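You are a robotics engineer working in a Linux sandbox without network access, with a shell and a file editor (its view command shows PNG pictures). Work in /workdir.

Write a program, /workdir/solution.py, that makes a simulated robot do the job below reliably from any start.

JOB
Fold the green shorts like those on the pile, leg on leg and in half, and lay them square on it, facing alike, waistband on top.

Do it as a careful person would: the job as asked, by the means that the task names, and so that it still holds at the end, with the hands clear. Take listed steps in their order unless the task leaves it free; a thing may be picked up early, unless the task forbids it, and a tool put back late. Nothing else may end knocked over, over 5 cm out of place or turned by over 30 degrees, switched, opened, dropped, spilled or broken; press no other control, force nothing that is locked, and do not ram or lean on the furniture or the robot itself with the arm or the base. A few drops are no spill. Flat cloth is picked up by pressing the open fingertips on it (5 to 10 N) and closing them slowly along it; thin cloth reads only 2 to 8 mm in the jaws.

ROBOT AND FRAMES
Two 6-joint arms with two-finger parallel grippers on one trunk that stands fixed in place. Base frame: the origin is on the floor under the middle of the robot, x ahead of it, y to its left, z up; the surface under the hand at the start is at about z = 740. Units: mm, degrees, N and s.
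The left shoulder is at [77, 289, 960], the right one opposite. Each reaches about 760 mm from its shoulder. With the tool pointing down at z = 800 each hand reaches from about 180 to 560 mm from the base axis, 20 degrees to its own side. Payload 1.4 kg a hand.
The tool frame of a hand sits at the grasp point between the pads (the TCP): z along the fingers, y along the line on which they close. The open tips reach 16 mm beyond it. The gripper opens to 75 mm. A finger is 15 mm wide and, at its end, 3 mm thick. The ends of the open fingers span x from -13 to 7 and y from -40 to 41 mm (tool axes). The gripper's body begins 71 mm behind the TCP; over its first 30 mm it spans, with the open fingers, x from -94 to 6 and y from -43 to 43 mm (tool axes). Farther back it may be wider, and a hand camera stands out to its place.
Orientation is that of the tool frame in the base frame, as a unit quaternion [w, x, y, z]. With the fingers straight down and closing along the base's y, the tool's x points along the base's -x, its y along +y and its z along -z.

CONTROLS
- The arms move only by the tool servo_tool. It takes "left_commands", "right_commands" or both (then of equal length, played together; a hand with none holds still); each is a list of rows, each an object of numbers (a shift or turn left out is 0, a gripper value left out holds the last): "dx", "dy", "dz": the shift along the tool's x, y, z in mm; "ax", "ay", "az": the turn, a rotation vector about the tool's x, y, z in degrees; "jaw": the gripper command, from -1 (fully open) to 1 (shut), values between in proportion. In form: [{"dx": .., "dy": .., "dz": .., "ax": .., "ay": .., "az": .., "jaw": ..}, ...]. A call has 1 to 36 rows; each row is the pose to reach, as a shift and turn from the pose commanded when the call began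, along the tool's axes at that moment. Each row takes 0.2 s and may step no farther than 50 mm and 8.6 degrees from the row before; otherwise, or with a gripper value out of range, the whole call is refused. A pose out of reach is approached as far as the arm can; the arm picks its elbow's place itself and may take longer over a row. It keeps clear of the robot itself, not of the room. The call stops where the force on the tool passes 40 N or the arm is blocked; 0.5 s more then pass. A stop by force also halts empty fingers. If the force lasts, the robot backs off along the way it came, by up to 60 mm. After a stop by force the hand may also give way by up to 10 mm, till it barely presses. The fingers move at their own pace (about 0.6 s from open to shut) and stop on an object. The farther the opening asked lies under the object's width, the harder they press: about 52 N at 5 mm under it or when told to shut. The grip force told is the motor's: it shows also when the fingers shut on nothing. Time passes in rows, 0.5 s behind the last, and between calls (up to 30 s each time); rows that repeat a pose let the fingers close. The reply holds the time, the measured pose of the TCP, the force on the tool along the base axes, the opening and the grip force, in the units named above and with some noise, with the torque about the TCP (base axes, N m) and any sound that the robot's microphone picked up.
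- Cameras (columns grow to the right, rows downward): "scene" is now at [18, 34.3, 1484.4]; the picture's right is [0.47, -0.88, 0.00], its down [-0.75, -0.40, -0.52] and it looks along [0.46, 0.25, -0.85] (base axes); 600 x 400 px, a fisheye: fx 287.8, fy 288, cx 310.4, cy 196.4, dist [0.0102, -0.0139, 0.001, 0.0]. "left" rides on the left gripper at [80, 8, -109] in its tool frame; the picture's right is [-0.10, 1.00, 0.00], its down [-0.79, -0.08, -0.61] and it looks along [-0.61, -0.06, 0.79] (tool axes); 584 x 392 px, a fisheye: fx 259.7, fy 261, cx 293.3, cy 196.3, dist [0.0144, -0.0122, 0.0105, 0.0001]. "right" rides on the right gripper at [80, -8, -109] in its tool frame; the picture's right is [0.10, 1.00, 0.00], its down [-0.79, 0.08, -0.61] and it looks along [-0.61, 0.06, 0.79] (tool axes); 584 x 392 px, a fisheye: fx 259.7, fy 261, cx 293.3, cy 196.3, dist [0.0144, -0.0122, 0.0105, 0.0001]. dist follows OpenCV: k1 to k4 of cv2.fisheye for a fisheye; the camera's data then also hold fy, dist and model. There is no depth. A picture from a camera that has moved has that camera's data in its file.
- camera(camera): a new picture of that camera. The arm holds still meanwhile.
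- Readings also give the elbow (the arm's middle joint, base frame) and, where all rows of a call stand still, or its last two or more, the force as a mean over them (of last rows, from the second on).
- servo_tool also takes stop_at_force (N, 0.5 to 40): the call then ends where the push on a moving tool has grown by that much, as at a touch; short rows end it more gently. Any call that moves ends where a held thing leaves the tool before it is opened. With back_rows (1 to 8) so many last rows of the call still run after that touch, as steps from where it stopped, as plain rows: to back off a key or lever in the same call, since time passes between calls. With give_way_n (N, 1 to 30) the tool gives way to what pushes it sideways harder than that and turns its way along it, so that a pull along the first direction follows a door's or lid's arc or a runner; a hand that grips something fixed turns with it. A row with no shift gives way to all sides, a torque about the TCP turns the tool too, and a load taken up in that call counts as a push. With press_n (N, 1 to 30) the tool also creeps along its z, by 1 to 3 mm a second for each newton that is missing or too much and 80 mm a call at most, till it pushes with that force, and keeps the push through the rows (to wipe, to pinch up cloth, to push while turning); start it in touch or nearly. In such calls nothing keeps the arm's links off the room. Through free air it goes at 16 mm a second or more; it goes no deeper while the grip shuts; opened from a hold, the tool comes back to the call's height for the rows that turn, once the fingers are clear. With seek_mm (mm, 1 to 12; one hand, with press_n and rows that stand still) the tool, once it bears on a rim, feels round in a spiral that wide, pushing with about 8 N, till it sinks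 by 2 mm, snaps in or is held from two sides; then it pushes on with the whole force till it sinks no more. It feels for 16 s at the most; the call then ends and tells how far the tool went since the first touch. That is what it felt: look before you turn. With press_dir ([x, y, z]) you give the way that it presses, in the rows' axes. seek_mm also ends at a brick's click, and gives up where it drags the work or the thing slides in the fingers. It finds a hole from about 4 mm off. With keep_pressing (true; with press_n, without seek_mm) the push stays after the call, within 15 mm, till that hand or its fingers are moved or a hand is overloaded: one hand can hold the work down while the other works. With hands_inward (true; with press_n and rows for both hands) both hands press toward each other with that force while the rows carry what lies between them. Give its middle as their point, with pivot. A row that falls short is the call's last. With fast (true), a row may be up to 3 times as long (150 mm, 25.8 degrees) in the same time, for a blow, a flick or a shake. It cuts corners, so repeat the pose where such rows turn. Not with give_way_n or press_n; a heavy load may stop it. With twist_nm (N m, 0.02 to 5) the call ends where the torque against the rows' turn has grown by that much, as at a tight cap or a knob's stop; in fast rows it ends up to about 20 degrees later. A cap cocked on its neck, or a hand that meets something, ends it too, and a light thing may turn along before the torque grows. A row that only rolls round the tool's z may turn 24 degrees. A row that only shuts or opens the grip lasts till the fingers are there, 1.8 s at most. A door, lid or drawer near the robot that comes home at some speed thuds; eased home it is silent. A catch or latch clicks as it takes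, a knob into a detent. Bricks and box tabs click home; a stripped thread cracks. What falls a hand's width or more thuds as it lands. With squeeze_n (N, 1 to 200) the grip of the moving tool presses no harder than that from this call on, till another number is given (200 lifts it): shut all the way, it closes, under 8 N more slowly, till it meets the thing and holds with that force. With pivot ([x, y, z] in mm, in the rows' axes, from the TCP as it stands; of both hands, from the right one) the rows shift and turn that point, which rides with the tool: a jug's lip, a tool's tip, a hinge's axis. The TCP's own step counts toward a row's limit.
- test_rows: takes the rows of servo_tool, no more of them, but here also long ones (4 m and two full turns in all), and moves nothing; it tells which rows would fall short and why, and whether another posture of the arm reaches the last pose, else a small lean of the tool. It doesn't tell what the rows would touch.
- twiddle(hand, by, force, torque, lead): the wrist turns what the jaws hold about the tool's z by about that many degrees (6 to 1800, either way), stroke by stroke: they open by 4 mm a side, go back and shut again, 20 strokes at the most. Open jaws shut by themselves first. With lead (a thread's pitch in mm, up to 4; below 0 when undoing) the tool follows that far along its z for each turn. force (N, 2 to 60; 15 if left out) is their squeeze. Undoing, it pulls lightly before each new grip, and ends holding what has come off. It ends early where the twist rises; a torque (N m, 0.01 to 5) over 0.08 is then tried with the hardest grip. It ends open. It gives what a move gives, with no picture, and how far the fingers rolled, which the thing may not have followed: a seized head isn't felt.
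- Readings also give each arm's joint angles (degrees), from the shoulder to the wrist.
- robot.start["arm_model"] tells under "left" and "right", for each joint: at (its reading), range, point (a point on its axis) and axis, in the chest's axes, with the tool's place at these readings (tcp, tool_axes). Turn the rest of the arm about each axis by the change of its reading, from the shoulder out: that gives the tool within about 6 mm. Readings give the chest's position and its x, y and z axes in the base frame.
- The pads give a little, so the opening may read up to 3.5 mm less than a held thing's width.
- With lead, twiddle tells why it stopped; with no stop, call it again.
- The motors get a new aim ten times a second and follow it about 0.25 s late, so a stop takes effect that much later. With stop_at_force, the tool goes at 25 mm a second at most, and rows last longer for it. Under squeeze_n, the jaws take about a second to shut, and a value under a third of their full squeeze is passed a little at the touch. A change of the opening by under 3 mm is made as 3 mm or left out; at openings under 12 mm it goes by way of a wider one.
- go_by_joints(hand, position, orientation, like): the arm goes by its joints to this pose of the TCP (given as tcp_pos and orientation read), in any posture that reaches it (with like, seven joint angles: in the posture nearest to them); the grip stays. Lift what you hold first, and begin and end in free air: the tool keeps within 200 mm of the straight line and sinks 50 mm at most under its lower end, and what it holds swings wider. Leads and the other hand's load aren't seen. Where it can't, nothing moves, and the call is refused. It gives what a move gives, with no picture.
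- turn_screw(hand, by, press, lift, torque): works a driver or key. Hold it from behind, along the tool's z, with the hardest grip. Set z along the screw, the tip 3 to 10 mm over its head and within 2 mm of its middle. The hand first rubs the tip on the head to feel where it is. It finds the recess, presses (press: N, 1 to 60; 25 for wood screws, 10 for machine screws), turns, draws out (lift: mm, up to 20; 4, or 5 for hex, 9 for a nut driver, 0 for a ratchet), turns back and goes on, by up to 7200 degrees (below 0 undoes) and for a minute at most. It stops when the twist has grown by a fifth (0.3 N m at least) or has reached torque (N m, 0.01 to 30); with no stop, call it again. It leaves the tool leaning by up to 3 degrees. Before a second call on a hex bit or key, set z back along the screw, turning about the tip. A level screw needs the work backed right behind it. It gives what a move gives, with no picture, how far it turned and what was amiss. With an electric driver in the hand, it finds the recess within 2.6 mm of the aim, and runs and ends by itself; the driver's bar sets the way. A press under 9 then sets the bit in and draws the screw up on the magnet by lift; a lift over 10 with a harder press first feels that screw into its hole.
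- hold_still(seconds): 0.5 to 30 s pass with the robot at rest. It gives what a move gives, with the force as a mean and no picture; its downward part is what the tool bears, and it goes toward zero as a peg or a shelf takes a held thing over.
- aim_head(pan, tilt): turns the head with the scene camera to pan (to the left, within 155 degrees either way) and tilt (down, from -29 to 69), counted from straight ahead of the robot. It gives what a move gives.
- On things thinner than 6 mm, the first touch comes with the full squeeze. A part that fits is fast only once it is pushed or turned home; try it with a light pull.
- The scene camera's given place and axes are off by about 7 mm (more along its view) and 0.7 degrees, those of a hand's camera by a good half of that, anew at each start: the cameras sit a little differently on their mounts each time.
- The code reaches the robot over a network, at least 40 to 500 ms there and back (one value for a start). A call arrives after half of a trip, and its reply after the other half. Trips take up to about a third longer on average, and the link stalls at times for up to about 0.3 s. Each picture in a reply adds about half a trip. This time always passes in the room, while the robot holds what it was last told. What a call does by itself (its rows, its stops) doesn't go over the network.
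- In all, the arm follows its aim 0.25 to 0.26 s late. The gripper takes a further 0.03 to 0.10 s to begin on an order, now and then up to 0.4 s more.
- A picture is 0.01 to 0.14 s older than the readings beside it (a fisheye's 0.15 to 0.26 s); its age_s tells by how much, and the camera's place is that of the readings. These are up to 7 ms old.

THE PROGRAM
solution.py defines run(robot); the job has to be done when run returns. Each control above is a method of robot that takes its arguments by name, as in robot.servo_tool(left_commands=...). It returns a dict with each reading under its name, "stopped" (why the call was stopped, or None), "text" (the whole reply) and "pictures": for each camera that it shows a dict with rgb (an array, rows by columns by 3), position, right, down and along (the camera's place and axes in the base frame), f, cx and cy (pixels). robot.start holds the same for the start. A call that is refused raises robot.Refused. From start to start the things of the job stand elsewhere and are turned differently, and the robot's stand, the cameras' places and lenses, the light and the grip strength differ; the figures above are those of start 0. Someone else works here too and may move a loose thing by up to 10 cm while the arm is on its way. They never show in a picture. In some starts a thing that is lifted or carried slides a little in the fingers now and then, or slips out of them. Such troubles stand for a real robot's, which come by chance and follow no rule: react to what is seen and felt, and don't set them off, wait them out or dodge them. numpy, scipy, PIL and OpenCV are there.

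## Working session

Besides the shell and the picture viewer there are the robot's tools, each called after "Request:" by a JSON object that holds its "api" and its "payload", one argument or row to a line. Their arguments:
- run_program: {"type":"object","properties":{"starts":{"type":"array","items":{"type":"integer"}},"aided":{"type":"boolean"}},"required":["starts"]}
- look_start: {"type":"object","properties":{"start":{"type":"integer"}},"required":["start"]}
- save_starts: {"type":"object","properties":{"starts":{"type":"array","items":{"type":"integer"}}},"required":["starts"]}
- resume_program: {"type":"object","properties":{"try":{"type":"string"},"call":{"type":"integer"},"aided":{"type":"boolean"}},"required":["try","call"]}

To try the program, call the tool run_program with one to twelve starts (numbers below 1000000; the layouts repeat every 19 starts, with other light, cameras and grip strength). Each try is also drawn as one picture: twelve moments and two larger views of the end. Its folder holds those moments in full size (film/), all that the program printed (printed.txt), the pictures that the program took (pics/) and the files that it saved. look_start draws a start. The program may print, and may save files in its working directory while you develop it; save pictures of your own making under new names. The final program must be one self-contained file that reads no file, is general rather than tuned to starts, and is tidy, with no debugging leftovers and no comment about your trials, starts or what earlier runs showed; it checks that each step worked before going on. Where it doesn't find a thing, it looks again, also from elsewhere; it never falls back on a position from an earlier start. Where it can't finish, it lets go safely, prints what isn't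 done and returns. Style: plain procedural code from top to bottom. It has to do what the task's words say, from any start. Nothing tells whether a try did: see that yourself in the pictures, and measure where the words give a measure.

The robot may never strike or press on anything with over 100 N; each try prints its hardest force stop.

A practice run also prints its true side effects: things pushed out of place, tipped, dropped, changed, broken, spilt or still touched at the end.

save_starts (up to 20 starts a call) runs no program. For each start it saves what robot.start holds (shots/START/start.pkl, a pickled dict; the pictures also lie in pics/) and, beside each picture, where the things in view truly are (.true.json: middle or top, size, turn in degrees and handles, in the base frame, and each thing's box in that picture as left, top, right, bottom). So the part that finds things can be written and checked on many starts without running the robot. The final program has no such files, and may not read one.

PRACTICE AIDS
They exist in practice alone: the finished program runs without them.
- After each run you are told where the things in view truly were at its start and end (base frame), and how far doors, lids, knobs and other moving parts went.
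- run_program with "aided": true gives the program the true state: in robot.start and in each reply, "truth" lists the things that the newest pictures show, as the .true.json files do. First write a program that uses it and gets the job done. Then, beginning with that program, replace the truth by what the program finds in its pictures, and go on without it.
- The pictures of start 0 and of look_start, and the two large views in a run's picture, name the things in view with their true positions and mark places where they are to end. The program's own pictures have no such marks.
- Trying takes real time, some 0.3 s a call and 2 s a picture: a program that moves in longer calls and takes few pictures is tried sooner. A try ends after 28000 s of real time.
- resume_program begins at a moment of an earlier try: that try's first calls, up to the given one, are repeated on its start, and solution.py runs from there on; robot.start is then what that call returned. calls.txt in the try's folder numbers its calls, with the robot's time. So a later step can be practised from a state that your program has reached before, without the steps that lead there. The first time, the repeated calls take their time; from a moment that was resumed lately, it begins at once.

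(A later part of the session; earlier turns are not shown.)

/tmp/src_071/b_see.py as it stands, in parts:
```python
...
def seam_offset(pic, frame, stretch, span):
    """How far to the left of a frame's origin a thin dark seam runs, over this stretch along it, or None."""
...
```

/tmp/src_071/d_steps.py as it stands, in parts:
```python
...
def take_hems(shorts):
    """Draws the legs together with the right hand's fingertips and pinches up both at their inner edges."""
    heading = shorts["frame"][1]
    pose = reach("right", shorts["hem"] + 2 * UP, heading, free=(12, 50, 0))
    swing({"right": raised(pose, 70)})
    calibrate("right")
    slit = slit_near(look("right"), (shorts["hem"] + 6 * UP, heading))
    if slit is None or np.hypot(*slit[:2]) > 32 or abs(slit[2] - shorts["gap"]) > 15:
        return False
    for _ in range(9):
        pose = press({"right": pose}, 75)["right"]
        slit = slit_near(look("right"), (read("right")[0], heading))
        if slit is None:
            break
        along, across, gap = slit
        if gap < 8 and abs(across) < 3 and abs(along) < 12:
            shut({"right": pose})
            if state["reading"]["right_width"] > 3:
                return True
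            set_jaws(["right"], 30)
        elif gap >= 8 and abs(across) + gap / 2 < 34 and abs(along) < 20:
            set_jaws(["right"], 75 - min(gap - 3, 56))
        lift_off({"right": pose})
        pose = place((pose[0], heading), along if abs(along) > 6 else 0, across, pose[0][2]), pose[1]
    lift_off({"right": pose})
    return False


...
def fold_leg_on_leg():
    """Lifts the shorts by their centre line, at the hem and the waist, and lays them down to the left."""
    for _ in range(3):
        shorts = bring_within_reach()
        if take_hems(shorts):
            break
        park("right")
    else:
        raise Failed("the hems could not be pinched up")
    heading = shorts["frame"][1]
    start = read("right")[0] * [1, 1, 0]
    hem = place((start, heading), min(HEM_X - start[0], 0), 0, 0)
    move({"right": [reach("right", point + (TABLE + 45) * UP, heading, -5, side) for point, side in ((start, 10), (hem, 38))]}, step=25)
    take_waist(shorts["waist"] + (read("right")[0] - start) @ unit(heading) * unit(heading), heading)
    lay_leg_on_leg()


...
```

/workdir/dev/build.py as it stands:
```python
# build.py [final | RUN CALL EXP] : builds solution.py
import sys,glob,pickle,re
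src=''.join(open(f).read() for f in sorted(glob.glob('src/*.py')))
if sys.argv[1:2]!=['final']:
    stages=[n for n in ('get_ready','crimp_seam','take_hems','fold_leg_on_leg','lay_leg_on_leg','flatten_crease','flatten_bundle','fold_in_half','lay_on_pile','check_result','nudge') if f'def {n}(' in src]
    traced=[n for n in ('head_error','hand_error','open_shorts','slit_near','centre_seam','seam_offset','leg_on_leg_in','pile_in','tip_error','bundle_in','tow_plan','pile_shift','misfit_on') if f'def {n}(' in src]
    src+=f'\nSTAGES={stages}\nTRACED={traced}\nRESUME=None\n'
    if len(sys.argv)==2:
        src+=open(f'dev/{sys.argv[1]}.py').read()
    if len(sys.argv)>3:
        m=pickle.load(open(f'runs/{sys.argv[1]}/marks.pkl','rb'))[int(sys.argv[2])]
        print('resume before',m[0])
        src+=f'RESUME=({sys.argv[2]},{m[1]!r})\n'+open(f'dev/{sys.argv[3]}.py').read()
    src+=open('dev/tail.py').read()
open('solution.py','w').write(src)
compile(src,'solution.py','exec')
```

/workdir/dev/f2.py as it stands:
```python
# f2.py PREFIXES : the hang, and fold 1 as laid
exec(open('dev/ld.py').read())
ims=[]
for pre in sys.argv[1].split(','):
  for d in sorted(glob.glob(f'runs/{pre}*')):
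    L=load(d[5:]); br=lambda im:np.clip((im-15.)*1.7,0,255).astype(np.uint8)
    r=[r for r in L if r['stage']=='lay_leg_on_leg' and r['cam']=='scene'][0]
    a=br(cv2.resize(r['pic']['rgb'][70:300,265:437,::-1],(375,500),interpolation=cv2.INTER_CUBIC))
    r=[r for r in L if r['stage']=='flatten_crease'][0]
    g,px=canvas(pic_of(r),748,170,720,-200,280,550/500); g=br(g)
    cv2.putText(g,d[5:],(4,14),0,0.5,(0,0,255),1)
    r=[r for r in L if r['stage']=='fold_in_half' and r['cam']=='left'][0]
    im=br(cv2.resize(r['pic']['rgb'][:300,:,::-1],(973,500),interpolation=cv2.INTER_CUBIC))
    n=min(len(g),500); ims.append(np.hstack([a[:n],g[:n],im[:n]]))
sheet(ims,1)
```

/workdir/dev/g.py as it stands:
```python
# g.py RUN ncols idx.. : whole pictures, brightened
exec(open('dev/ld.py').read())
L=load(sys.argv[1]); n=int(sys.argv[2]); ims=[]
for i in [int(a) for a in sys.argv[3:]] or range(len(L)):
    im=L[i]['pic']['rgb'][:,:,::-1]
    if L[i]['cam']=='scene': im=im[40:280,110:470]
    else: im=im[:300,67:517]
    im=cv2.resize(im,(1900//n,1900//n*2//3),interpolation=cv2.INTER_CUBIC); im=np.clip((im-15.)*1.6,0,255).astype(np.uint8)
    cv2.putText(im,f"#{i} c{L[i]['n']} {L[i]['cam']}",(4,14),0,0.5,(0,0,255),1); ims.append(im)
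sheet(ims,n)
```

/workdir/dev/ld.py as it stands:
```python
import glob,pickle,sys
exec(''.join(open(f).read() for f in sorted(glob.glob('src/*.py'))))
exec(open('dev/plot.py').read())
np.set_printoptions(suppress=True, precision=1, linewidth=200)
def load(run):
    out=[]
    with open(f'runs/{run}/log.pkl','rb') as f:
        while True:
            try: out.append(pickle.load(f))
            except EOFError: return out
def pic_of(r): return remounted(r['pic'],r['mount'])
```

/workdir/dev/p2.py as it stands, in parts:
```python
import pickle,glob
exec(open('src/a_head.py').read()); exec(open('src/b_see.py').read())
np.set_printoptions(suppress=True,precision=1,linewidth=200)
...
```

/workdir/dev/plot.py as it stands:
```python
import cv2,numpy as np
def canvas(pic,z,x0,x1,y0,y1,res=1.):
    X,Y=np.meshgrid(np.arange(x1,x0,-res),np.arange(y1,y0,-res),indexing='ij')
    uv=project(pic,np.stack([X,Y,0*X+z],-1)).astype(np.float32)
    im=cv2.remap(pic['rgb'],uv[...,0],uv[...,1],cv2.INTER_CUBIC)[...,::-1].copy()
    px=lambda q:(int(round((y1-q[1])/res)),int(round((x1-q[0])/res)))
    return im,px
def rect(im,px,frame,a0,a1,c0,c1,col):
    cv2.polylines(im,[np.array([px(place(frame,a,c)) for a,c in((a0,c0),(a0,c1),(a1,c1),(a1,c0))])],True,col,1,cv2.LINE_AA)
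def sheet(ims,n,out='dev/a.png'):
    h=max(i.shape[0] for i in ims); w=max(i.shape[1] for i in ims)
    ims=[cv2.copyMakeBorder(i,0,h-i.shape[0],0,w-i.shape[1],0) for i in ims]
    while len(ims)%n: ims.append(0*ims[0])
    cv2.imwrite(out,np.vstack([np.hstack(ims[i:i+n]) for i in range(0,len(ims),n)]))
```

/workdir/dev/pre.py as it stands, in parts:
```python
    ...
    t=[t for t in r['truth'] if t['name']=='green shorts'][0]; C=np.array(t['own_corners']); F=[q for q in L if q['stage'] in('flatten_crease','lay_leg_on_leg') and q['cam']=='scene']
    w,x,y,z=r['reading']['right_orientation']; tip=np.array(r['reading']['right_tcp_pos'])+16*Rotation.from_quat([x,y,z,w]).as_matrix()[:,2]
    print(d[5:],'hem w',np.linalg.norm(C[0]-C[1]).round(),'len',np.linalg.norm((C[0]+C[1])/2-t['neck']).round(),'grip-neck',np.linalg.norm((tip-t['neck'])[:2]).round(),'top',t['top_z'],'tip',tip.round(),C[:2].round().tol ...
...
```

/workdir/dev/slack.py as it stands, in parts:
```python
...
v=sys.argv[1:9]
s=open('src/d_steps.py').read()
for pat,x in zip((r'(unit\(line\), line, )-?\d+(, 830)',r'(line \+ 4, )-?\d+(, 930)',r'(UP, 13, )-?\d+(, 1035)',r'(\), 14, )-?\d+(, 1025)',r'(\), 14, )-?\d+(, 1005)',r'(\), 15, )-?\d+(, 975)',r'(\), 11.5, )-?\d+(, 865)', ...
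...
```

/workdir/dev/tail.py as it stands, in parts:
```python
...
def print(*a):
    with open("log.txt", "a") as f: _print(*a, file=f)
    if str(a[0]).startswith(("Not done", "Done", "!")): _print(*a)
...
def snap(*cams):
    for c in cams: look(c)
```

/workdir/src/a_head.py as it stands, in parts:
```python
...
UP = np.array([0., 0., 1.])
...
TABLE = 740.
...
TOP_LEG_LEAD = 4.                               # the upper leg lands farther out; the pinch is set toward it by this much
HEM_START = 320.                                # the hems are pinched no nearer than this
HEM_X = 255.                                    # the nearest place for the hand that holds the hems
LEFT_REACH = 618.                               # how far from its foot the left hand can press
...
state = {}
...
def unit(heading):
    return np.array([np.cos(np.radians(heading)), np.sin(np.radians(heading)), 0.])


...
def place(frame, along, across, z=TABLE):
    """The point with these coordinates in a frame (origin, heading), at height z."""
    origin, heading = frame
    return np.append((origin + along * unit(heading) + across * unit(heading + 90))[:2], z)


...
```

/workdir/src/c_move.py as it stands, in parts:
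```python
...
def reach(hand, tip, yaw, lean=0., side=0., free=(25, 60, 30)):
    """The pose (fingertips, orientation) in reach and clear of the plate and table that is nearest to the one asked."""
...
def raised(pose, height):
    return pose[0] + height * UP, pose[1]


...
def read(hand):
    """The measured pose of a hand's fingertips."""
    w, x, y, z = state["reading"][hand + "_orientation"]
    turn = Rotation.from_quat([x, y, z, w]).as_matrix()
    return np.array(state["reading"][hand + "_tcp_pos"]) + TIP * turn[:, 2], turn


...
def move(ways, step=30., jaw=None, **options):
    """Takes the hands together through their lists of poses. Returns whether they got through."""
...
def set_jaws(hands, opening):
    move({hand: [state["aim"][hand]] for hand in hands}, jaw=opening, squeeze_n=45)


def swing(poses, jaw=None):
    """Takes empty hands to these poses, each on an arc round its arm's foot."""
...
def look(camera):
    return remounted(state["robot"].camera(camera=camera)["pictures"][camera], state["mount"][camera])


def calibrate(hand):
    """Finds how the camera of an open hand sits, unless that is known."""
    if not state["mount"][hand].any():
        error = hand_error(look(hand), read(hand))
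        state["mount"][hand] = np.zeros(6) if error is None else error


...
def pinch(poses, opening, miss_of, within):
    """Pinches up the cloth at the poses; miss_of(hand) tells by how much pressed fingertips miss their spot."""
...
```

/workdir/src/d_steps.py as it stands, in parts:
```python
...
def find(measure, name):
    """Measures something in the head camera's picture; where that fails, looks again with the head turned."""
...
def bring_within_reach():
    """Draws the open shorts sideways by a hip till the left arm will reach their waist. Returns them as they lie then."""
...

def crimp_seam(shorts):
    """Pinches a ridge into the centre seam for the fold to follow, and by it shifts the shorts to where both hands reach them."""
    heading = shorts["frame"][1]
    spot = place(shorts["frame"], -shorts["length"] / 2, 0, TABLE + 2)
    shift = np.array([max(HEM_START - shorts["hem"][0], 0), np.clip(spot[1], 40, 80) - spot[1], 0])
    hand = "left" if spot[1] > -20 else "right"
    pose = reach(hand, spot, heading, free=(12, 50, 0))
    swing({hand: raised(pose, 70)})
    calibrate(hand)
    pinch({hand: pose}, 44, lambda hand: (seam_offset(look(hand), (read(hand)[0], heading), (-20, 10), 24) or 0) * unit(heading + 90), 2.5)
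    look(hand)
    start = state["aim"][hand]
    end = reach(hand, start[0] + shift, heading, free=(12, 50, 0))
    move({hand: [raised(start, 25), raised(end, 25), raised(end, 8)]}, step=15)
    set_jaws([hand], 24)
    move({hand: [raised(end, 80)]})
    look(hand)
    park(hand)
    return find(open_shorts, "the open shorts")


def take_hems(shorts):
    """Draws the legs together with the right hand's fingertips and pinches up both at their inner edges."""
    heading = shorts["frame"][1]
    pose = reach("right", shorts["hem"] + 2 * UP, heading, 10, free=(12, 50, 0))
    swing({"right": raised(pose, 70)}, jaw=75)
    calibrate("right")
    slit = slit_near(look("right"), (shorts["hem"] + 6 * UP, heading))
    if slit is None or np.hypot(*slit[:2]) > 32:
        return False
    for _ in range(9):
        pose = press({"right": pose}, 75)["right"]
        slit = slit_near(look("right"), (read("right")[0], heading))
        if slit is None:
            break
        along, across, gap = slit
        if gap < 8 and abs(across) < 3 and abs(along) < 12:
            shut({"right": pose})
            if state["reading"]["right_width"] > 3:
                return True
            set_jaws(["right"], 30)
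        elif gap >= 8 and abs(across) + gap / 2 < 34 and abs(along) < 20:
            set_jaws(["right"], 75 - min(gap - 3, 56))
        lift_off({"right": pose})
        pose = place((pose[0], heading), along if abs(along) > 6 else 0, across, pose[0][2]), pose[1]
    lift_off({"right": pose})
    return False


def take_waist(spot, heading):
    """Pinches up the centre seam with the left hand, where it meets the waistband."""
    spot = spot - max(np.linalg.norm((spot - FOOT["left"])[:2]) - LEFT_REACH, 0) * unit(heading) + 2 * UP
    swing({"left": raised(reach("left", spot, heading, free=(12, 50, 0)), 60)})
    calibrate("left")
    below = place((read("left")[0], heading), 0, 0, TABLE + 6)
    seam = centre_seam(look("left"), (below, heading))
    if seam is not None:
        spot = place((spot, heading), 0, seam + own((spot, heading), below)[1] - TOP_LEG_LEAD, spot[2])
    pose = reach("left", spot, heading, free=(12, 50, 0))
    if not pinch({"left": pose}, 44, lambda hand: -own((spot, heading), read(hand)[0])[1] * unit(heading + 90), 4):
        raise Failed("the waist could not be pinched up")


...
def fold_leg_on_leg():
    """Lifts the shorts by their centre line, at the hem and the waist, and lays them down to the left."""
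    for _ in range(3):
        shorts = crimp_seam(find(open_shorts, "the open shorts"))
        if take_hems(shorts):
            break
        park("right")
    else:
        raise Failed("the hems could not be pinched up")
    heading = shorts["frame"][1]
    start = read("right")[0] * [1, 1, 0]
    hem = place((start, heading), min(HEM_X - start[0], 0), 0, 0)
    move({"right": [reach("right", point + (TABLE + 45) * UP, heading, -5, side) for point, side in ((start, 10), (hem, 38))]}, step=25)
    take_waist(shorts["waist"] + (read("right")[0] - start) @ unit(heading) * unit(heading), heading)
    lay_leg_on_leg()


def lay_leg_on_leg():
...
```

View /workdir/dev/b.png

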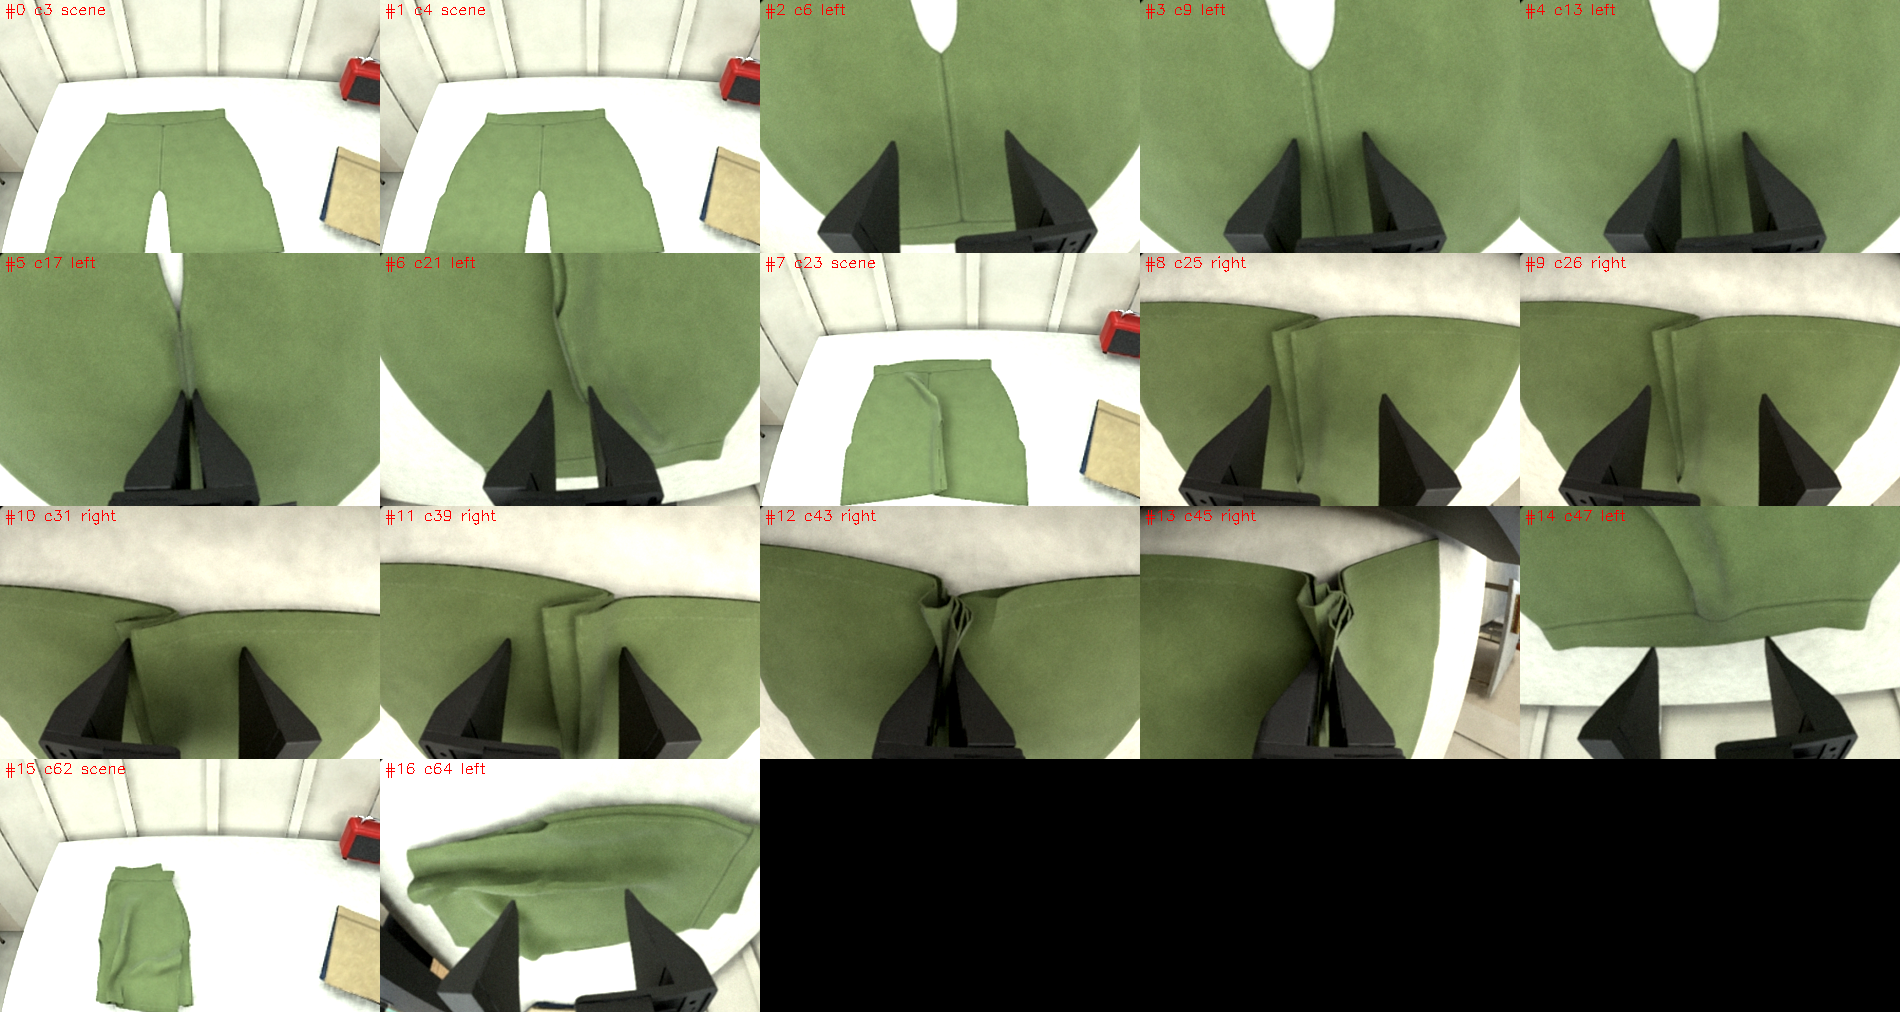

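View /workdir/dev/a.png

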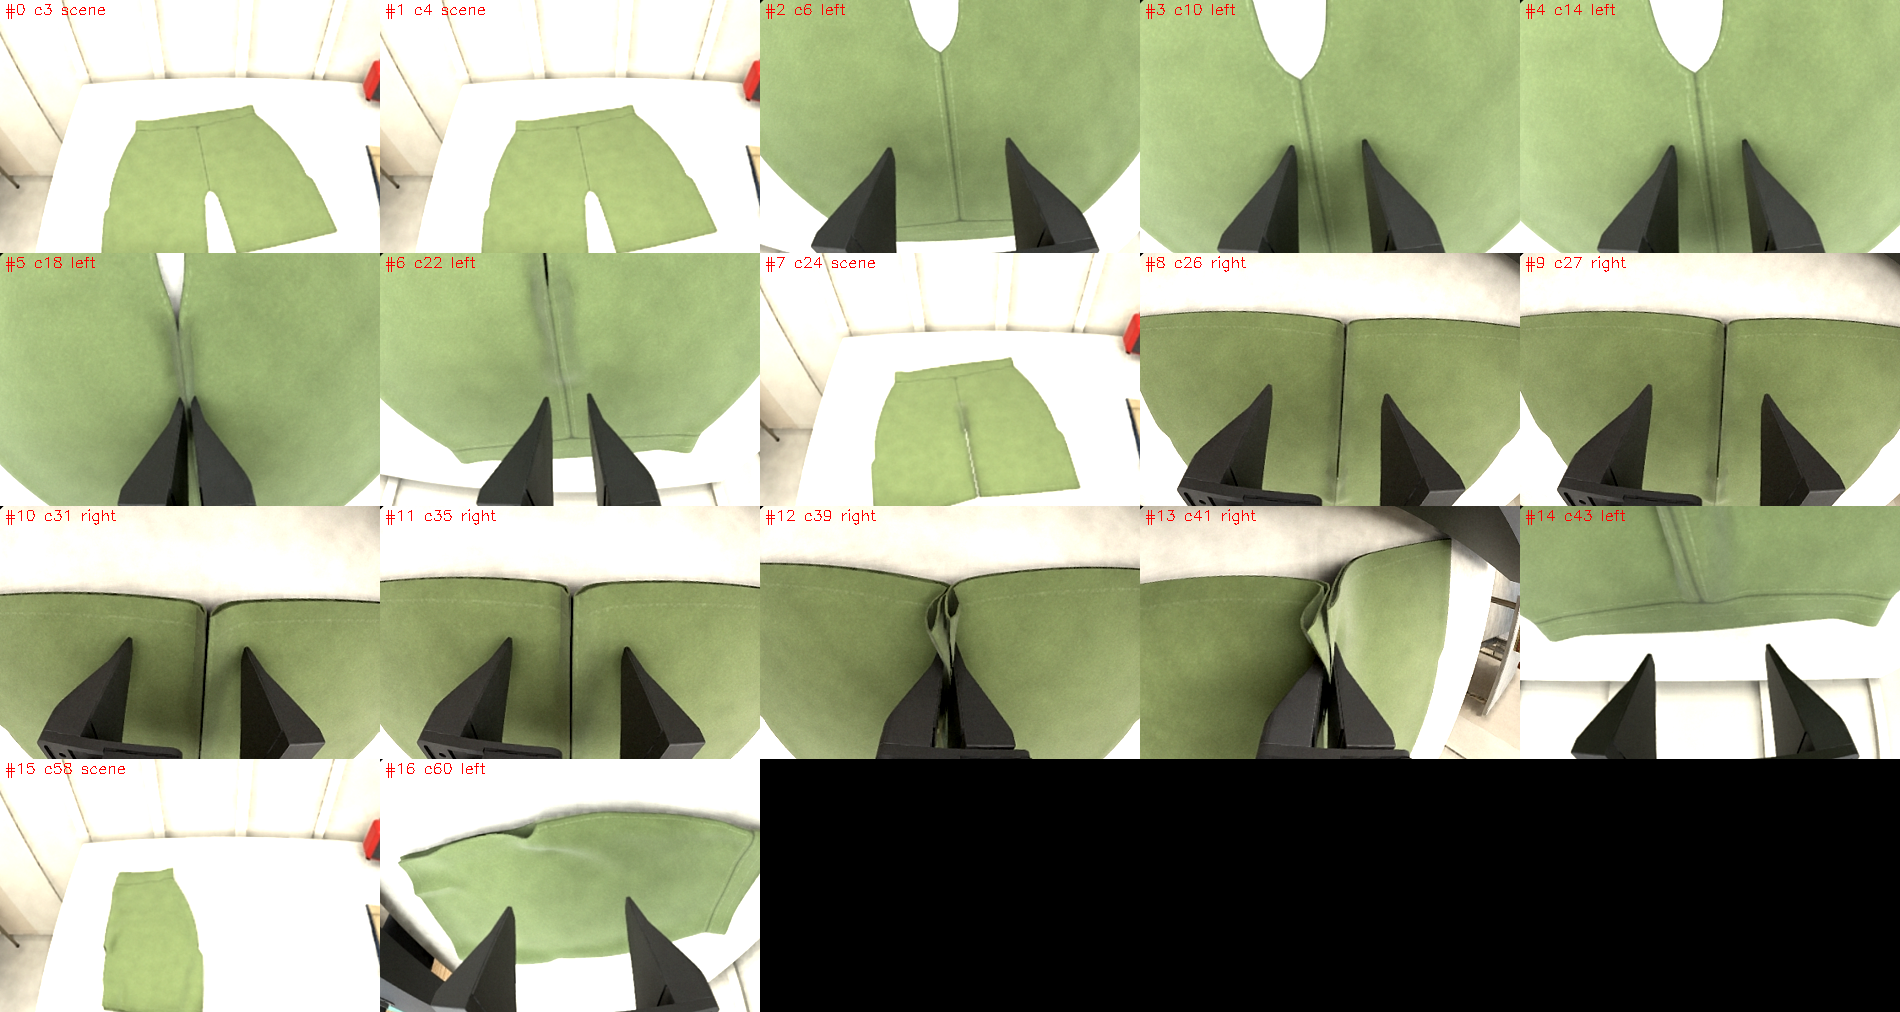

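```bash
cd /workdir && python3 - <<'E'
p='src/d_steps.py'; s=open(p).read()
s=s.replace(s[s.index('def crimp_seam'):s.index('def take_hems')],'')
s=s.replace('''def take_waist(''','''def crimp_seam(spot, heading):
    """Pinches a ridge into the centre seam at this spot, for the fold to follow."""
    pose = reach("left", spot + 2 * UP, heading, free=(12, 50, 0))
    swing({"left": raised(pose, 70)})
    calibrate("left")
    pinch({"left": pose}, 44, lambda hand: (seam_offset(look(hand), (read(hand)[0], heading), (-20, 10), 24) or 0) * unit(heading + 90), 2.5)
    look("left")
    pose = state["aim"]["left"]
    move({"left": [raised(pose, 45), raised(pose, 20)]}, step=15)
    set_jaws(["left"], 24)
    move({"left": [raised(pose, 80)]})
    look("left")


def take_waist(''')
s=s.replace('''        shorts = crimp_seam(find(open_shorts, "the open shorts"))
''','''        shorts = bring_within_reach()
''')
s=s.replace('shorts["hem"] + 2 * UP, heading, 10, free','shorts["hem"] + 2 * UP, heading, free')
s=s.replace('''    take_waist(shorts["waist"] + (read("right")[0] - start) @ unit(heading) * unit(heading), heading)
''','''    waist = shorts["waist"] + (read("right")[0] - start) @ unit(heading) * unit(heading)
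    crimp_seam(waist - 135 * unit(heading), heading)
    take_waist(waist, heading)
''')
s=s.replace('if slit is None or np.hypot(*slit[:2]) > 32:','if slit is None or np.hypot(*slit[:2]) > 32 or abs(slit[2] - shorts["gap"]) > 15:')
s=s.replace('''free=(12, 50, 0)), 60)})
    calibrate("left")
    below''','''free=(12, 50, 0)), 60)}, jaw=75)
    calibrate("left")
    below''')
open(p,'w').write(s)
p='src/a_head.py'; s=open(p).read()
s=s.replace('HEM_START = 320.                                # the hems are pinched no nearer than this\n','')
open(p,'w').write(s)
E
cat > dev/x15.py <<'E'
def resumed(*a):
    global check_grips
    def check_grips(*a): snap("scene", "right")
    waist, heading = np.array(WAIST), HEADING
    crimp_seam(waist - 135 * unit(heading), heading)
    take_waist(waist, heading)
    lay_leg_on_leg()
    state["stage"]="flatten_crease"
    folded = find(leg_on_leg_in, "the shorts, folded leg on leg")
    state["stage"]="fold_in_half"
    pose = reach("left", place(folded["frame"],-250,-28,TABLE+4), folded["frame"][1] - 90, 18, free=(12, 50, 0))
    swing({"left": raised(pose, 90)})
    look("left")
WAIST,HEADING=[632.,146.6,740.],2.0
E
sed -i 's/\[70:300,265:437,::-1\]/[90:290,240:390,::-1]/; s/-200,280,550/-40,380,550/' dev/f2.py
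python3 dev/build.py 069_start13 25 x15; grep -n "servo" runs/052_start2/log.txt | sed -n 8,24p | cut -c1-150
```

```text
resume before take_hems
25:  14 servo t=20.9 [6s] R [272  -8 743] [ 8 -4  2] F=[-2 -1 10] M=-0.18 w=75.0 g=0  
29:  16 servo t=27.1 [54s] R [273  -8 743] [ 8 -4  2] F=[ 1  1 10] M=0.09 w=20.6 g=1  
30:  17 servo t=28.4 [13s] R [265 -13 766] [ 9 -6  1] F=[ 1 -1 -2] M=0.01 w=20.4 g=0  
31:  18 servo t=29.6 [1s] R [269 -11 766] [ 9 -5  2] F=[2 2 0] M=0.00 w=74.9 g=0  
32:  19 servo t=31.0 [5s] R [273 -11 743] [ 9 -4  2] F=[-2 -2 10] M=-0.09 w=74.9 g=0  
36:  21 servo t=34.6 [29s] R [273 -12 744] [ 9 -5  2] F=[ 0 -1  9] M=0.01 w=3.3 g=56  
37:  22 servo t=35.5 [9s] R [271 -11 746] [ 9 -5  2] F=[-2 -1  2] M=-0.04 w=3.3 g=56  
38:  23 servo t=37.6 [15s] R [261 -13 779] [ 8 -7 36] F=[ 2  2 -1] M=0.14 w=3.3 g=56  
39:  24 servo t=43.4 [42s] L [623  42 808] [ 5 36 -1] F=[-6  3  1] M=0.01 w=75.0 g=0  
46:  27 servo t=45.6 [11s] L [622  32 772] [ 9 37 -1] F=[-5  4  0] M=0.06 w=50.0 g=0  
47:  28 servo t=47.9 [18s] L [619  33 746] [ 7 35  1] F=[-6  3 14] M=0.22 w=49.9 g=0  
48:  29 servo t=48.9 [6s] L [621  34 746] [ 7 36  0] F=[-2  0 15] M=0.04 w=49.9 g=0  
49:  30 servo t=51.0 [19s] L [622  31 747] [ 7 37  0] F=[-3  0 14] M=-0.03 w=4.7 g=43  
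50:  31 servo t=52.4 [11s] L [625  31 751] [ 8 38 -1] F=[ 1 -2  5] M=-0.05 w=4.6 g=43  
51:  32 servo t=55.3 [21s] L [617  21 963] [ 8 49 -3] F=[-1  0 -2] M=0.04 w=4.4 g=42 | R [ 280  -54 1026] [11 -4 27] F=[ 3  2 -2] M=-0.04 w=3.3 g=56  
52:  33 servo t=61.0 [44s] L [613 300 767] [ 10  29 -30] F=[-2 -2  0] M=-0.05 w=4.3 g=41 | R [267 241 769] [ 8 -3 25] F=[-1  0  0] M=0.07 w=3.3 g=56  
53:  34 servo t=62.1 [8s] L [615 301 768] [ 10  30 -30] F=[-1 -1  0] M=-0.00 w=36.3 g=0 | R [267 241 769] [ 8 -3 25] F=[-1 -2  1] M=0.02 w=36.3 g=0  
```

Request:
{"api": "resume_program", "payload": {
  "try": "069_start13",
  "call": 25,
  "aided": true
}}

```text
start 13: the program ran to its end; ended at 93 s after 37 calls; force stops 0; side effects: none; picture: runs/078_start13/film.png
truly, at the start (base frame, mm): green shorts middle [456.0, 137.0, 743.0], its own corners (two of the hem, then the upper outer ends) [[204.0, 443.0, 746.0], [233.0, -190.0, 746.0], [706.0, -50.0, 747.0], [688.0, 342.0, 751.0]], the middle of its top edge [698.0, 148.0, 742.0], 100% lying open
truly, at the end (base frame, mm): green shorts middle [450.0, 173.0, 747.0], its own corners (two of the hem, then the upper outer ends) [[223.0, 9.0, 741.0], [230.0, -16.0, 747.0], [692.0, 134.0, 756.0], [680.0, 153.0, 741.0]], the middle of its top edge [663.0, 327.0, 748.0], 50% lying open; folded beige shorts middle [364.0, -491.0, 764.0], turned -112.0 degrees; folded blue shorts middle [370.0, -477.0, 748.0], turned -115.0 degrees
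```

```bash
cd /workdir && grep -E "servo|TRUTH green|leg_on|seam" runs/078_start13/log.txt | cut -c1-220; python3 dev/g.py 078_start13 5; cp dev/a.png dev/b.png; python3 dev/f2.py 078; python3 -c "
import cv2,numpy as np
a,b=cv2.imread('dev/a.png'),cv2.imread('dev/b.png'); w=max(a.shape[1],b.shape[1]); P=lambda i:np.pad(i,((0,0),(0,w-i.shape[1]),(0,0))); cv2.imwrite('dev/a.png',np.vstack([P(b),P(a)]))"
```

```text
===== crimp_seam after call 25
  26 servo t=39.1 [22s] L [501 143 818] [ 1  1 -1] F=[-6  2  0] M=0.03 w=75.0 g=0  
        TRUTH green shorts {'centre': [435, 135, 746], 'top_z': 793, 'own_corners': [[164, 365, 751], [189, -117, 743], [678, -51, 745], [654, 338, 752]], 'neck': [685, 148, 742]}
  28 servo t=40.4 [6s] L [500 142 779] [ 2  1 -1] F=[0 0 0] M=0.04 w=44.1 g=0  
  29 servo t=42.0 [8s] L [495 143 741] [2 0 0] F=[-4  1  8] M=0.03 w=43.9 g=0  
      seam_offset None
  31 servo t=44.1 [10s] L [495 143 742] [2 0 0] F=[ 2  0 10] M=-0.04 w=18.2 g=3  
  32 servo t=45.3 [8s] L [495 141 742] [2 0 0] F=[ 2  0 10] M=0.00 w=3.4 g=60  
  33 servo t=46.3 [7s] L [495 142 744] [ 2 -1  0] F=[-2  0  1] M=0.06 w=3.4 g=60  
        TRUTH green shorts {'centre': [433, 133, 745], 'top_z': 793, 'own_corners': [[166, 363, 753], [187, -117, 743], [676, -48, 745], [647, 330, 753]], 'neck': [674, 147, 742]}
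  35 servo t=48.1 [10s] L [495 142 761] [ 2 -1  0] F=[ 1  0 -1] M=-0.02 w=3.4 g=60  
  36 servo t=49.1 [5s] L [494 142 760] [ 2 -1  0] F=[ 2 -1  0] M=-0.02 w=24.3 g=0  
  37 servo t=50.3 [5s] L [496 142 813] [ 2 -1  0] F=[0 0 0] M=0.04 w=24.3 g=0  
        TRUTH green shorts {'centre': [433, 133, 746], 'top_z': 794, 'own_corners': [[166, 361, 754], [186, -117, 743], [674, -46, 745], [648, 331, 751]], 'neck': [676, 148, 742]}
  39 servo t=51.9 [8s] L [628 143 807] [ 2 27 -1] F=[-4  2  1] M=0.01 w=74.5 g=0  
      seam_offset -1.0
      seam_offset 2.0
      centre_seam 2.0
  41 servo t=53.2 [6s] L [636 143 774] [ 2 28  0] F=[-7  2  1] M=0.05 w=46.5 g=0  
  42 servo t=55.0 [11s] L [625 144 744] [ 1 25  1] F=[-4  1 12] M=0.16 w=43.3 g=0  
  43 servo t=55.8 [5s] L [625 145 744] [ 2 26  0] F=[ 0  0 14] M=-0.03 w=43.3 g=0  
  44 servo t=57.2 [9s] L [623 146 753] [ 2 25  0] F=[ 2  0 -2] M=-0.03 w=43.5 g=0  
  45 servo t=58.2 [6s] L [633 141 766] [ 2 27 -1] F=[0 0 0] M=-0.01 w=43.5 g=0  
  46 servo t=60.2 [12s] L [624 140 744] [ 2 25 -1] F=[-6  2 11] M=-0.19 w=43.5 g=0  
  47 servo t=61.1 [5s] L [624 140 744] [ 1 25  1] F=[-5  2 11] M=0.14 w=43.3 g=0  
  48 servo t=61.9 [5s] L [624 140 744] [ 1 25  1] F=[-3  2 12] M=0.13 w=43.3 g=0  
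  49 servo t=62.8 [4s] L [624 140 744] [ 1 25  1] F=[ 1  0 15] M=0.09 w=43.3 g=0  
  50 servo t=64.6 [10s] L [626 139 744] [ 1 26  0] F=[-2  1 12] M=-0.06 w=17.9 g=2  
  51 servo t=66.0 [8s] L [626 138 744] [ 1 26  0] F=[-3  0 11] M=0.02 w=4.2 g=48  
  52 servo t=67.3 [7s] L [627 138 748] [ 1 27  0] F=[-5  1  2] M=-0.01 w=4.2 g=48  
===== lay_leg_on_leg after call 52
  53 servo t=70.6 [19s] L [611  21 967] [ 10  33 -33] F=[ 6 -2  1] M=-0.06 w=4.2 g=47 | R [ 273  -59 1025] [11 -4 24] F=[ 0  0 -1] M=0.01 w=5.1 g=43  
        TRUTH green shorts {'centre': [424, -18, 890], 'top_z': 1042, 'own_corners': [[161, -53, 794], [181, -76, 786], [639, 35, 793], [625, 82, 798]], 'neck': [651, 41, 983]}
        TRUTH green shorts {'centre': [425, -19, 890], 'top_z': 1042, 'own_corners': [[161, -51, 794], [184, -87, 785], [639, 34, 793], [625, 82, 798]], 'neck': [651, 41, 983]}
  56 servo t=76.2 [33s] L [620 302 768] [ 10  29 -30] F=[-4 -1  0] M=-0.02 w=4.2 g=47 | R [262 237 769] [ 5 -8 24] F=[-2 -4  2] M=0.04 w=5.1 g=43  
  57 servo t=77.5 [9s] L [620 303 768] [ 10  29 -30] F=[-1  0  0] M=-0.03 w=36.3 g=0 | R [263 239 770] [ 5 -7 25] F=[-2 -2  0] M=0.01 w=36.1 g=0  
  58 servo t=79.6 [9s] L [613 339 835] [  9  29 -10] F=[ 0  0 -1] M=0.03 w=36.3 g=0 | R [256 261 836] [ 6  1 27] F=[-1 -3 -1] M=-0.02 w=36.1 g=0  
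  59 servo t=86.7 [6s] L [ 94 593 997] [75  0 -1] F=[1 2 1] M=0.03 w=75.0 g=0 | R [  93 -595  996] [-75   0   0] F=[ 1 -3  2] M=-0.05 w=75.0 g=0  
        TRUTH green shorts {'centre': [450, 173, 747], 'top_z': 777, 'own_corners': [[223, 9, 741], [230, -16, 747], [692, 134, 756], [680, 153, 741]], 'neck': [663, 327, 748]}
      leg_on_leg_in {'frame': [[656.7, 328.3, 0.0], 10.0], 'length': 482.5, 'width': 270.0}
  61 servo t=92.4 [5s] L [415 257 838] [-79  18   0] F=[0 0 1] M=0.01 w=75.0 g=0  
```

View /workdir/dev/a.png

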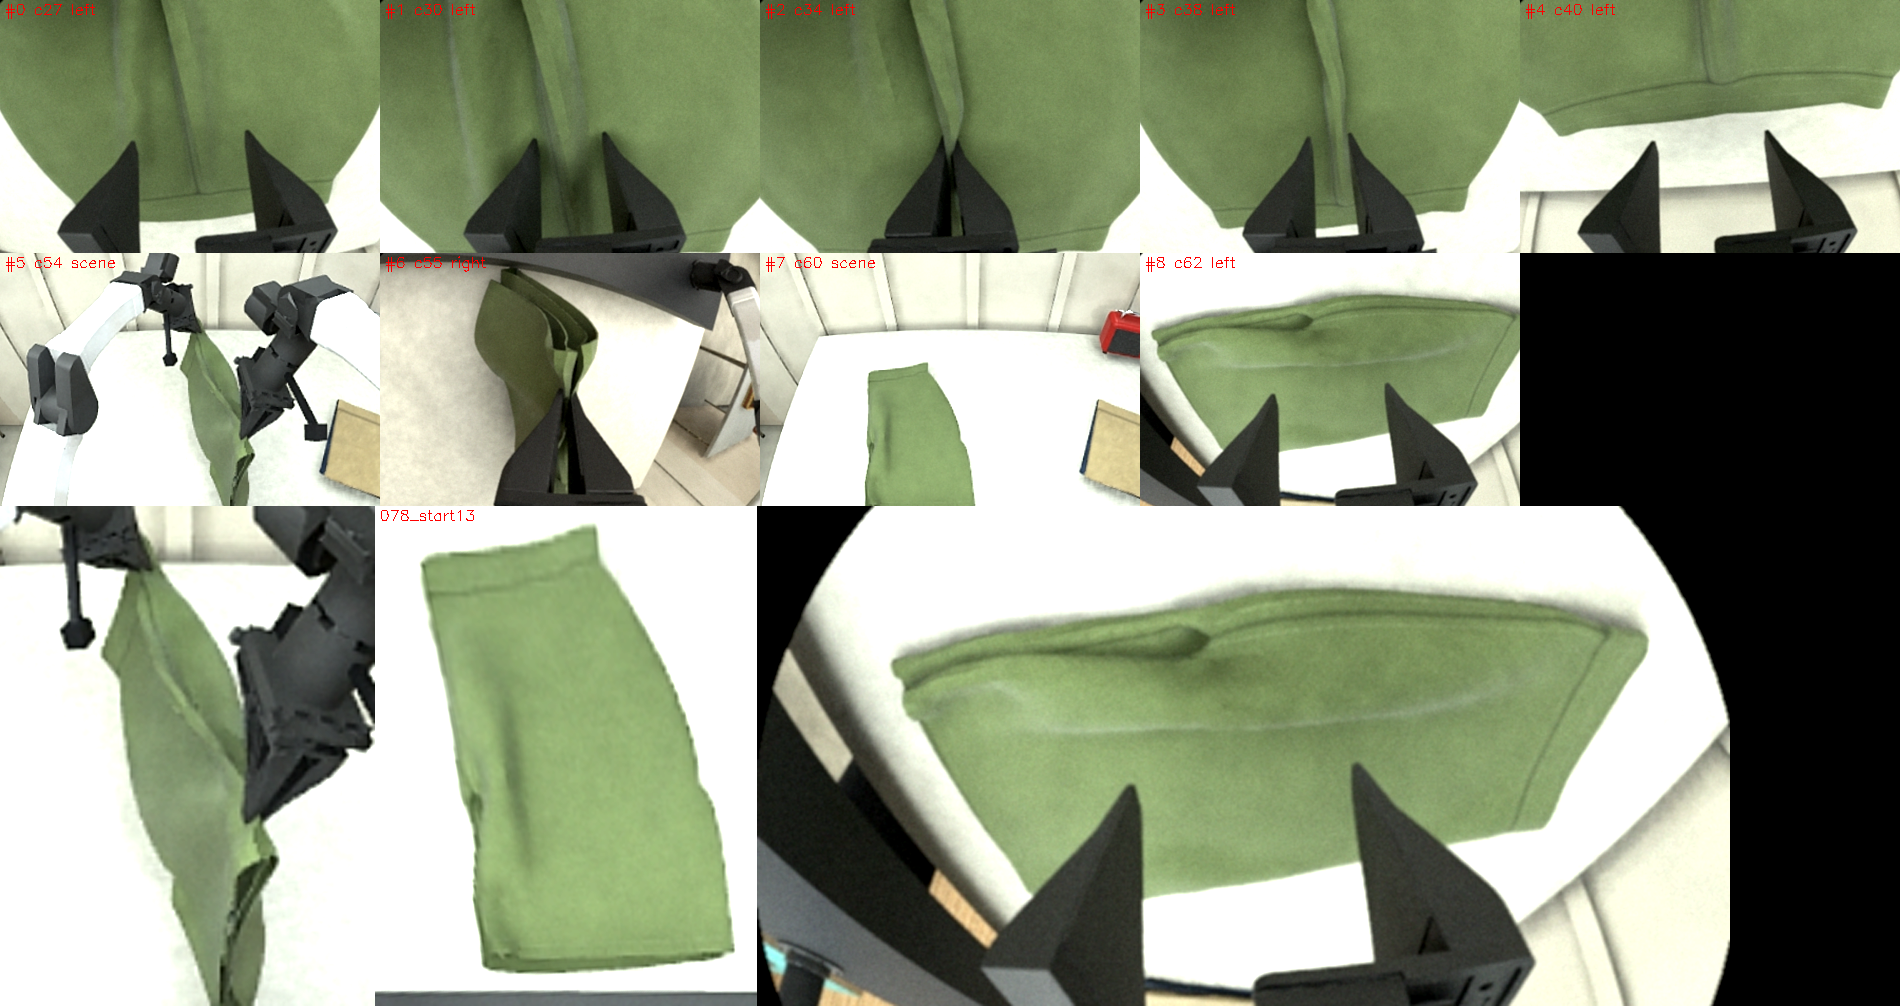

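```bash
cd /workdir && for d in runs/043* runs/052* runs/069* runs/072_start2 runs/077* ; do python3 - $d <<'E'
import re,sys,ast,numpy as np
t=open(sys.argv[1]+'/log.txt').read().split('\n')
R=[(i,l) for i,l in enumerate(t) if ' servo ' in l]
def tip(l,h):
    m=re.search(h+r' \[([^\]]*)\] \[([^\]]*)\] F=\[[^\]]*\] M=\S+ w=(\S+)',l); return m and (np.array(m[1].split(),float),np.array(m[2].split(),float),float(m[3]))
both=[(i,l) for i,l in R if tip(l,'L') and tip(l,'R') and tip(l,'L')[2]<12]
if both:
  i0=both[0][0]
  L=[tip(l,'L') for i,l in R if i<i0 and tip(l,'L')][-1]; Rs=[tip(l,'R') for i,l in R if i<i0 and tip(l,'R')]
  T=[ast.literal_eval(l.split('shorts ')[1]) for i,l in enumerate(t) if 'TRUTH green' in l and i<i0][-1]
  E=[ast.literal_eval(l.split('shorts ')[1]) for i,l in enumerate(t) if 'TRUTH green' in l and i>both[1][0]][0]
  W=[float(l.split("'width': ")[1].strip('}')) for l in t if 'leg_on_leg_in' in l and 'width' in l][:1]
  c=np.array(E['own_corners'])
  print(sys.argv[1][5:],'hem',Rs[-2][0][:2],'lean',Rs[-2][1][1],'w',Rs[-1][2],'| waist',L[0][:2],'lean',L[1][1],'w',L[2],'in',T['neck'][0]-L[0][0],'span',round(np.linalg.norm((L[0]-Rs[-1][0])[:2])),'| end neck',E['neck'][:2],'hems',c[0,:2],c[1,:2],'W',W)
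E
done; for r in 055_start2 056_start13 057_start13 058_start2 059_start13 060_start1 063_start13 065_start2 066_start2 070_start2 071_start13; do echo $r; grep -E "servo" runs/$r/log.txt | grep -E "R \[ *[0-9]+ +-?[0-9]+ 10[0-9][0-9]\]" | grep "^.*L \[" | head -1| cut -c1-190; done
python3 - <<'E'
exec(open('dev/ld.py').read())
ims=[]
for run in ('060_start1','056_start13','065_start2','066_start2','070_start2','071_start13','078_start13','074_start2'):
    for r in load(run):
        if r['cam']=='scene' and r['reading'].get('right_tcp_pos',[0,0,0])[2]>1015 and r['reading']['right_width']<12:
            a=np.clip((cv2.resize(r['pic']['rgb'][90:290,240:390,::-1],(450,600),interpolation=cv2.INTER_CUBIC)-15.)*1.7,0,255).astype(np.uint8)
            cv2.putText(a,run,(4,14),0,0.5,(0,0,255),1); ims.append(a); break
sheet(ims,4)
E
```

```text
043_start1 hem [329.  56.] lean -1.0 w 4.1 | waist [627.  53.] lean 34.0 w 4.3 in 63.0 span 369 | end neck [678, 323] hems [222   5] [221 -10] W [288.4]
043_start13 hem [265. 135.] lean -8.0 w 5.1 | waist [630. 143.] lean 26.0 w 4.2 in 56.0 span 371 | end neck [664, 325] hems [220  12] [220 -12] W [281.8]
043_start2 hem [271.  -3.] lean -5.0 w 3.4 | waist [624.  34.] lean 38.0 w 3.9 in 56.0 span 368 | end neck [666, 325] hems [221   6] [234 -26] W [295.6]
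043_start8 hem [347. 160.] lean 9.0 w 3.6 | waist [638. 123.] lean 29.0 w 4.0 in 56.0 span 376 | end neck [663, 320] hems [198  20] [216 -19] W [301.3]
052_start1 hem [328.  49.] lean 0.0 w 4.5 | waist [627.  50.] lean 34.0 w 3.5 in 63.0 span 370 | end neck [672, 323] hems [224  -2] [230 -22] W [298.1]
052_start13 hem [273. 129.] lean -7.0 w 5.3 | waist [622. 137.] lean 24.0 w 4.8 in 53.0 span 365 | end neck [660, 325] hems [216   3] [226 -11] W [273.1]
052_start2 hem [271. -11.] lean -5.0 w 3.3 | waist [625.  31.] lean 38.0 w 4.6 in 53.0 span 367 | end neck [661, 327] hems [224  16] [229 -18] W [290.0]
052_start8 hem [342. 149.] lean 10.0 w 3.6 | waist [642. 125.] lean 30.0 w 4.0 in 63.0 span 380 | end neck [668, 322] hems [298 199] [221 -12] W [227.9]
069_start13 hem [267. 135.] lean -7.0 w 5.1 | waist [625. 141.] lean 26.0 w 4.0 in 60.0 span 368 | end neck [674, 322] hems [237  57] [229  -3] W [277.7]
069_start3 hem [312. 130.] lean -1.0 w 3.5 | waist [627.  59.] lean 32.0 w 4.5 in 55.0 span 375 | end neck [672, 332] hems [215   3] [225 -19] W [296.1]
069_start4 hem [316.  62.] lean -1.0 w 3.4 | waist [632.  47.] lean 35.0 w 6.7 in 59.0 span 372 | end neck [673, 318] hems [223 -14] [240 -32] W [299.2]
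069_start6 hem [272.  51.] lean -5.0 w 5.3 | waist [627.  59.] lean 31.0 w 4.2 in 57.0 span 369 | end neck [675, 327] hems [215  32] [289  29] W [297.8]
069_start7 hem [363.  67.] lean 0.0 w 7.0 | waist [617.  86.] lean 28.0 w 4.5 in 63.0 span 361 | end neck [680, 323] hems [202  28] [222   5] W [293.8]
069_start8 hem [342. 159.] lean 9.0 w 3.6 | waist [637. 113.] lean 29.0 w 4.0 in 60.0 span 379 | end neck [671, 316] hems [209  -3] [228 -17] W [292.0]
072_start2 hem [282.  -3.] lean -5.0 w 3.9 | waist [621.  34.] lean 38.0 w 7.2 in 48.0 span 364 | end neck [668, 318] hems [200  31] [257   9] W [284.4]
077_start13 hem [305.  68.] lean 4.0 w 6.7 | waist [598. 104.] lean 24.0 w 3.6 in 90.0 span 342 | end neck [708, 301] hems [246  64] [225  74] W [267.1]
077_start2 hem [298.   1.] lean 4.0 w 3.6 | waist [610.  33.] lean 35.0 w 4.6 in 77.0 span 353 | end neck [697, 315] hems [230  74] [222  27] W [287.0]
055_start2
  32 servo t=55.3 [37s] L [617  20 969] [ 8 50 -3] F=[ 0 -1 -2] M=0.06 w=4.4 g=42 | R [ 280  -55 1025] [11 -4 27] F=[-1  0 -4] M=-0.02 w=3.3 g=56  
056_start13
  41 servo t=51.2 [17s] L [618  19 980] [ 7 51 -4] F=[ 4 -3  0] M=0.03 w=4.6 g=38 | R [ 278  -57 1025] [11 -4 27] F=[ 2  1 -2] M=-0.01 w=5.3 g=50  
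057_start13
  30 servo t=48.1 [26s] L [615  23 977] [ 11  34 -34] F=[ 1 -1  0] M=-0.03 w=4.6 g=37 | R [ 276  -56 1023] [11 -4 26] F=[ 1  1 -2] M=-0.02 w=5.3 g=50  
058_start2
  32 servo t=55.3 [20s] L [615  24 961] [ 11  33 -32] F=[ 2 -1 -1] M=-0.04 w=4.3 g=42 | R [ 279  -56 1025] [12 -4 27] F=[-2 -1 -4] M=-0.04 w=3.3 g=56  
059_start13
060_start1
  55 servo t=73.6 [10s] L [614  25 964] [ 10  33 -33] F=[ 4 -2  0] M=-0.02 w=3.4 g=50 | R [ 273  -57 1028] [12 -4 24] F=[-1  0 -4] M=-0.01 w=4.5 g=8  
063_start13
065_start2
  32 servo t=55.3 [39s] L [610  21 962] [ 10  32 -33] F=[ 2 -2  0] M=-0.05 w=4.3 g=42 | R [ 262  -60 1028] [11 -2 25] F=[ 1  0 -3] M=-0.04 w=3.3 g=56  
066_start2
  32 servo t=55.2 [16s] L [615  24 962] [ 11  33 -32] F=[ 5 -2  0] M=-0.09 w=4.3 g=42 | R [ 296  -52 1025] [11 -2 25] F=[-1 -1 -4] M=-0.05 w=3.3 g=56  
070_start2
  32 servo t=55.7 [59s] L [616  25 957] [ 11  33 -32] F=[-1  0 -2] M=-0.04 w=4.3 g=42 | R [ 282  -59 1025] [  9 -21  48] F=[ 2  1 -1] M=0.13 w=3.3 g=56  
071_start13
  30 servo t=48.5 [81s] L [615  23 985] [ 11  34 -34] F=[ 3 -2  1] M=-0.11 w=4.6 g=37 | R [ 281  -59 1023] [  5 -21  43] F=[2 0 0] M=0.13 w=5.1 g=50  
```

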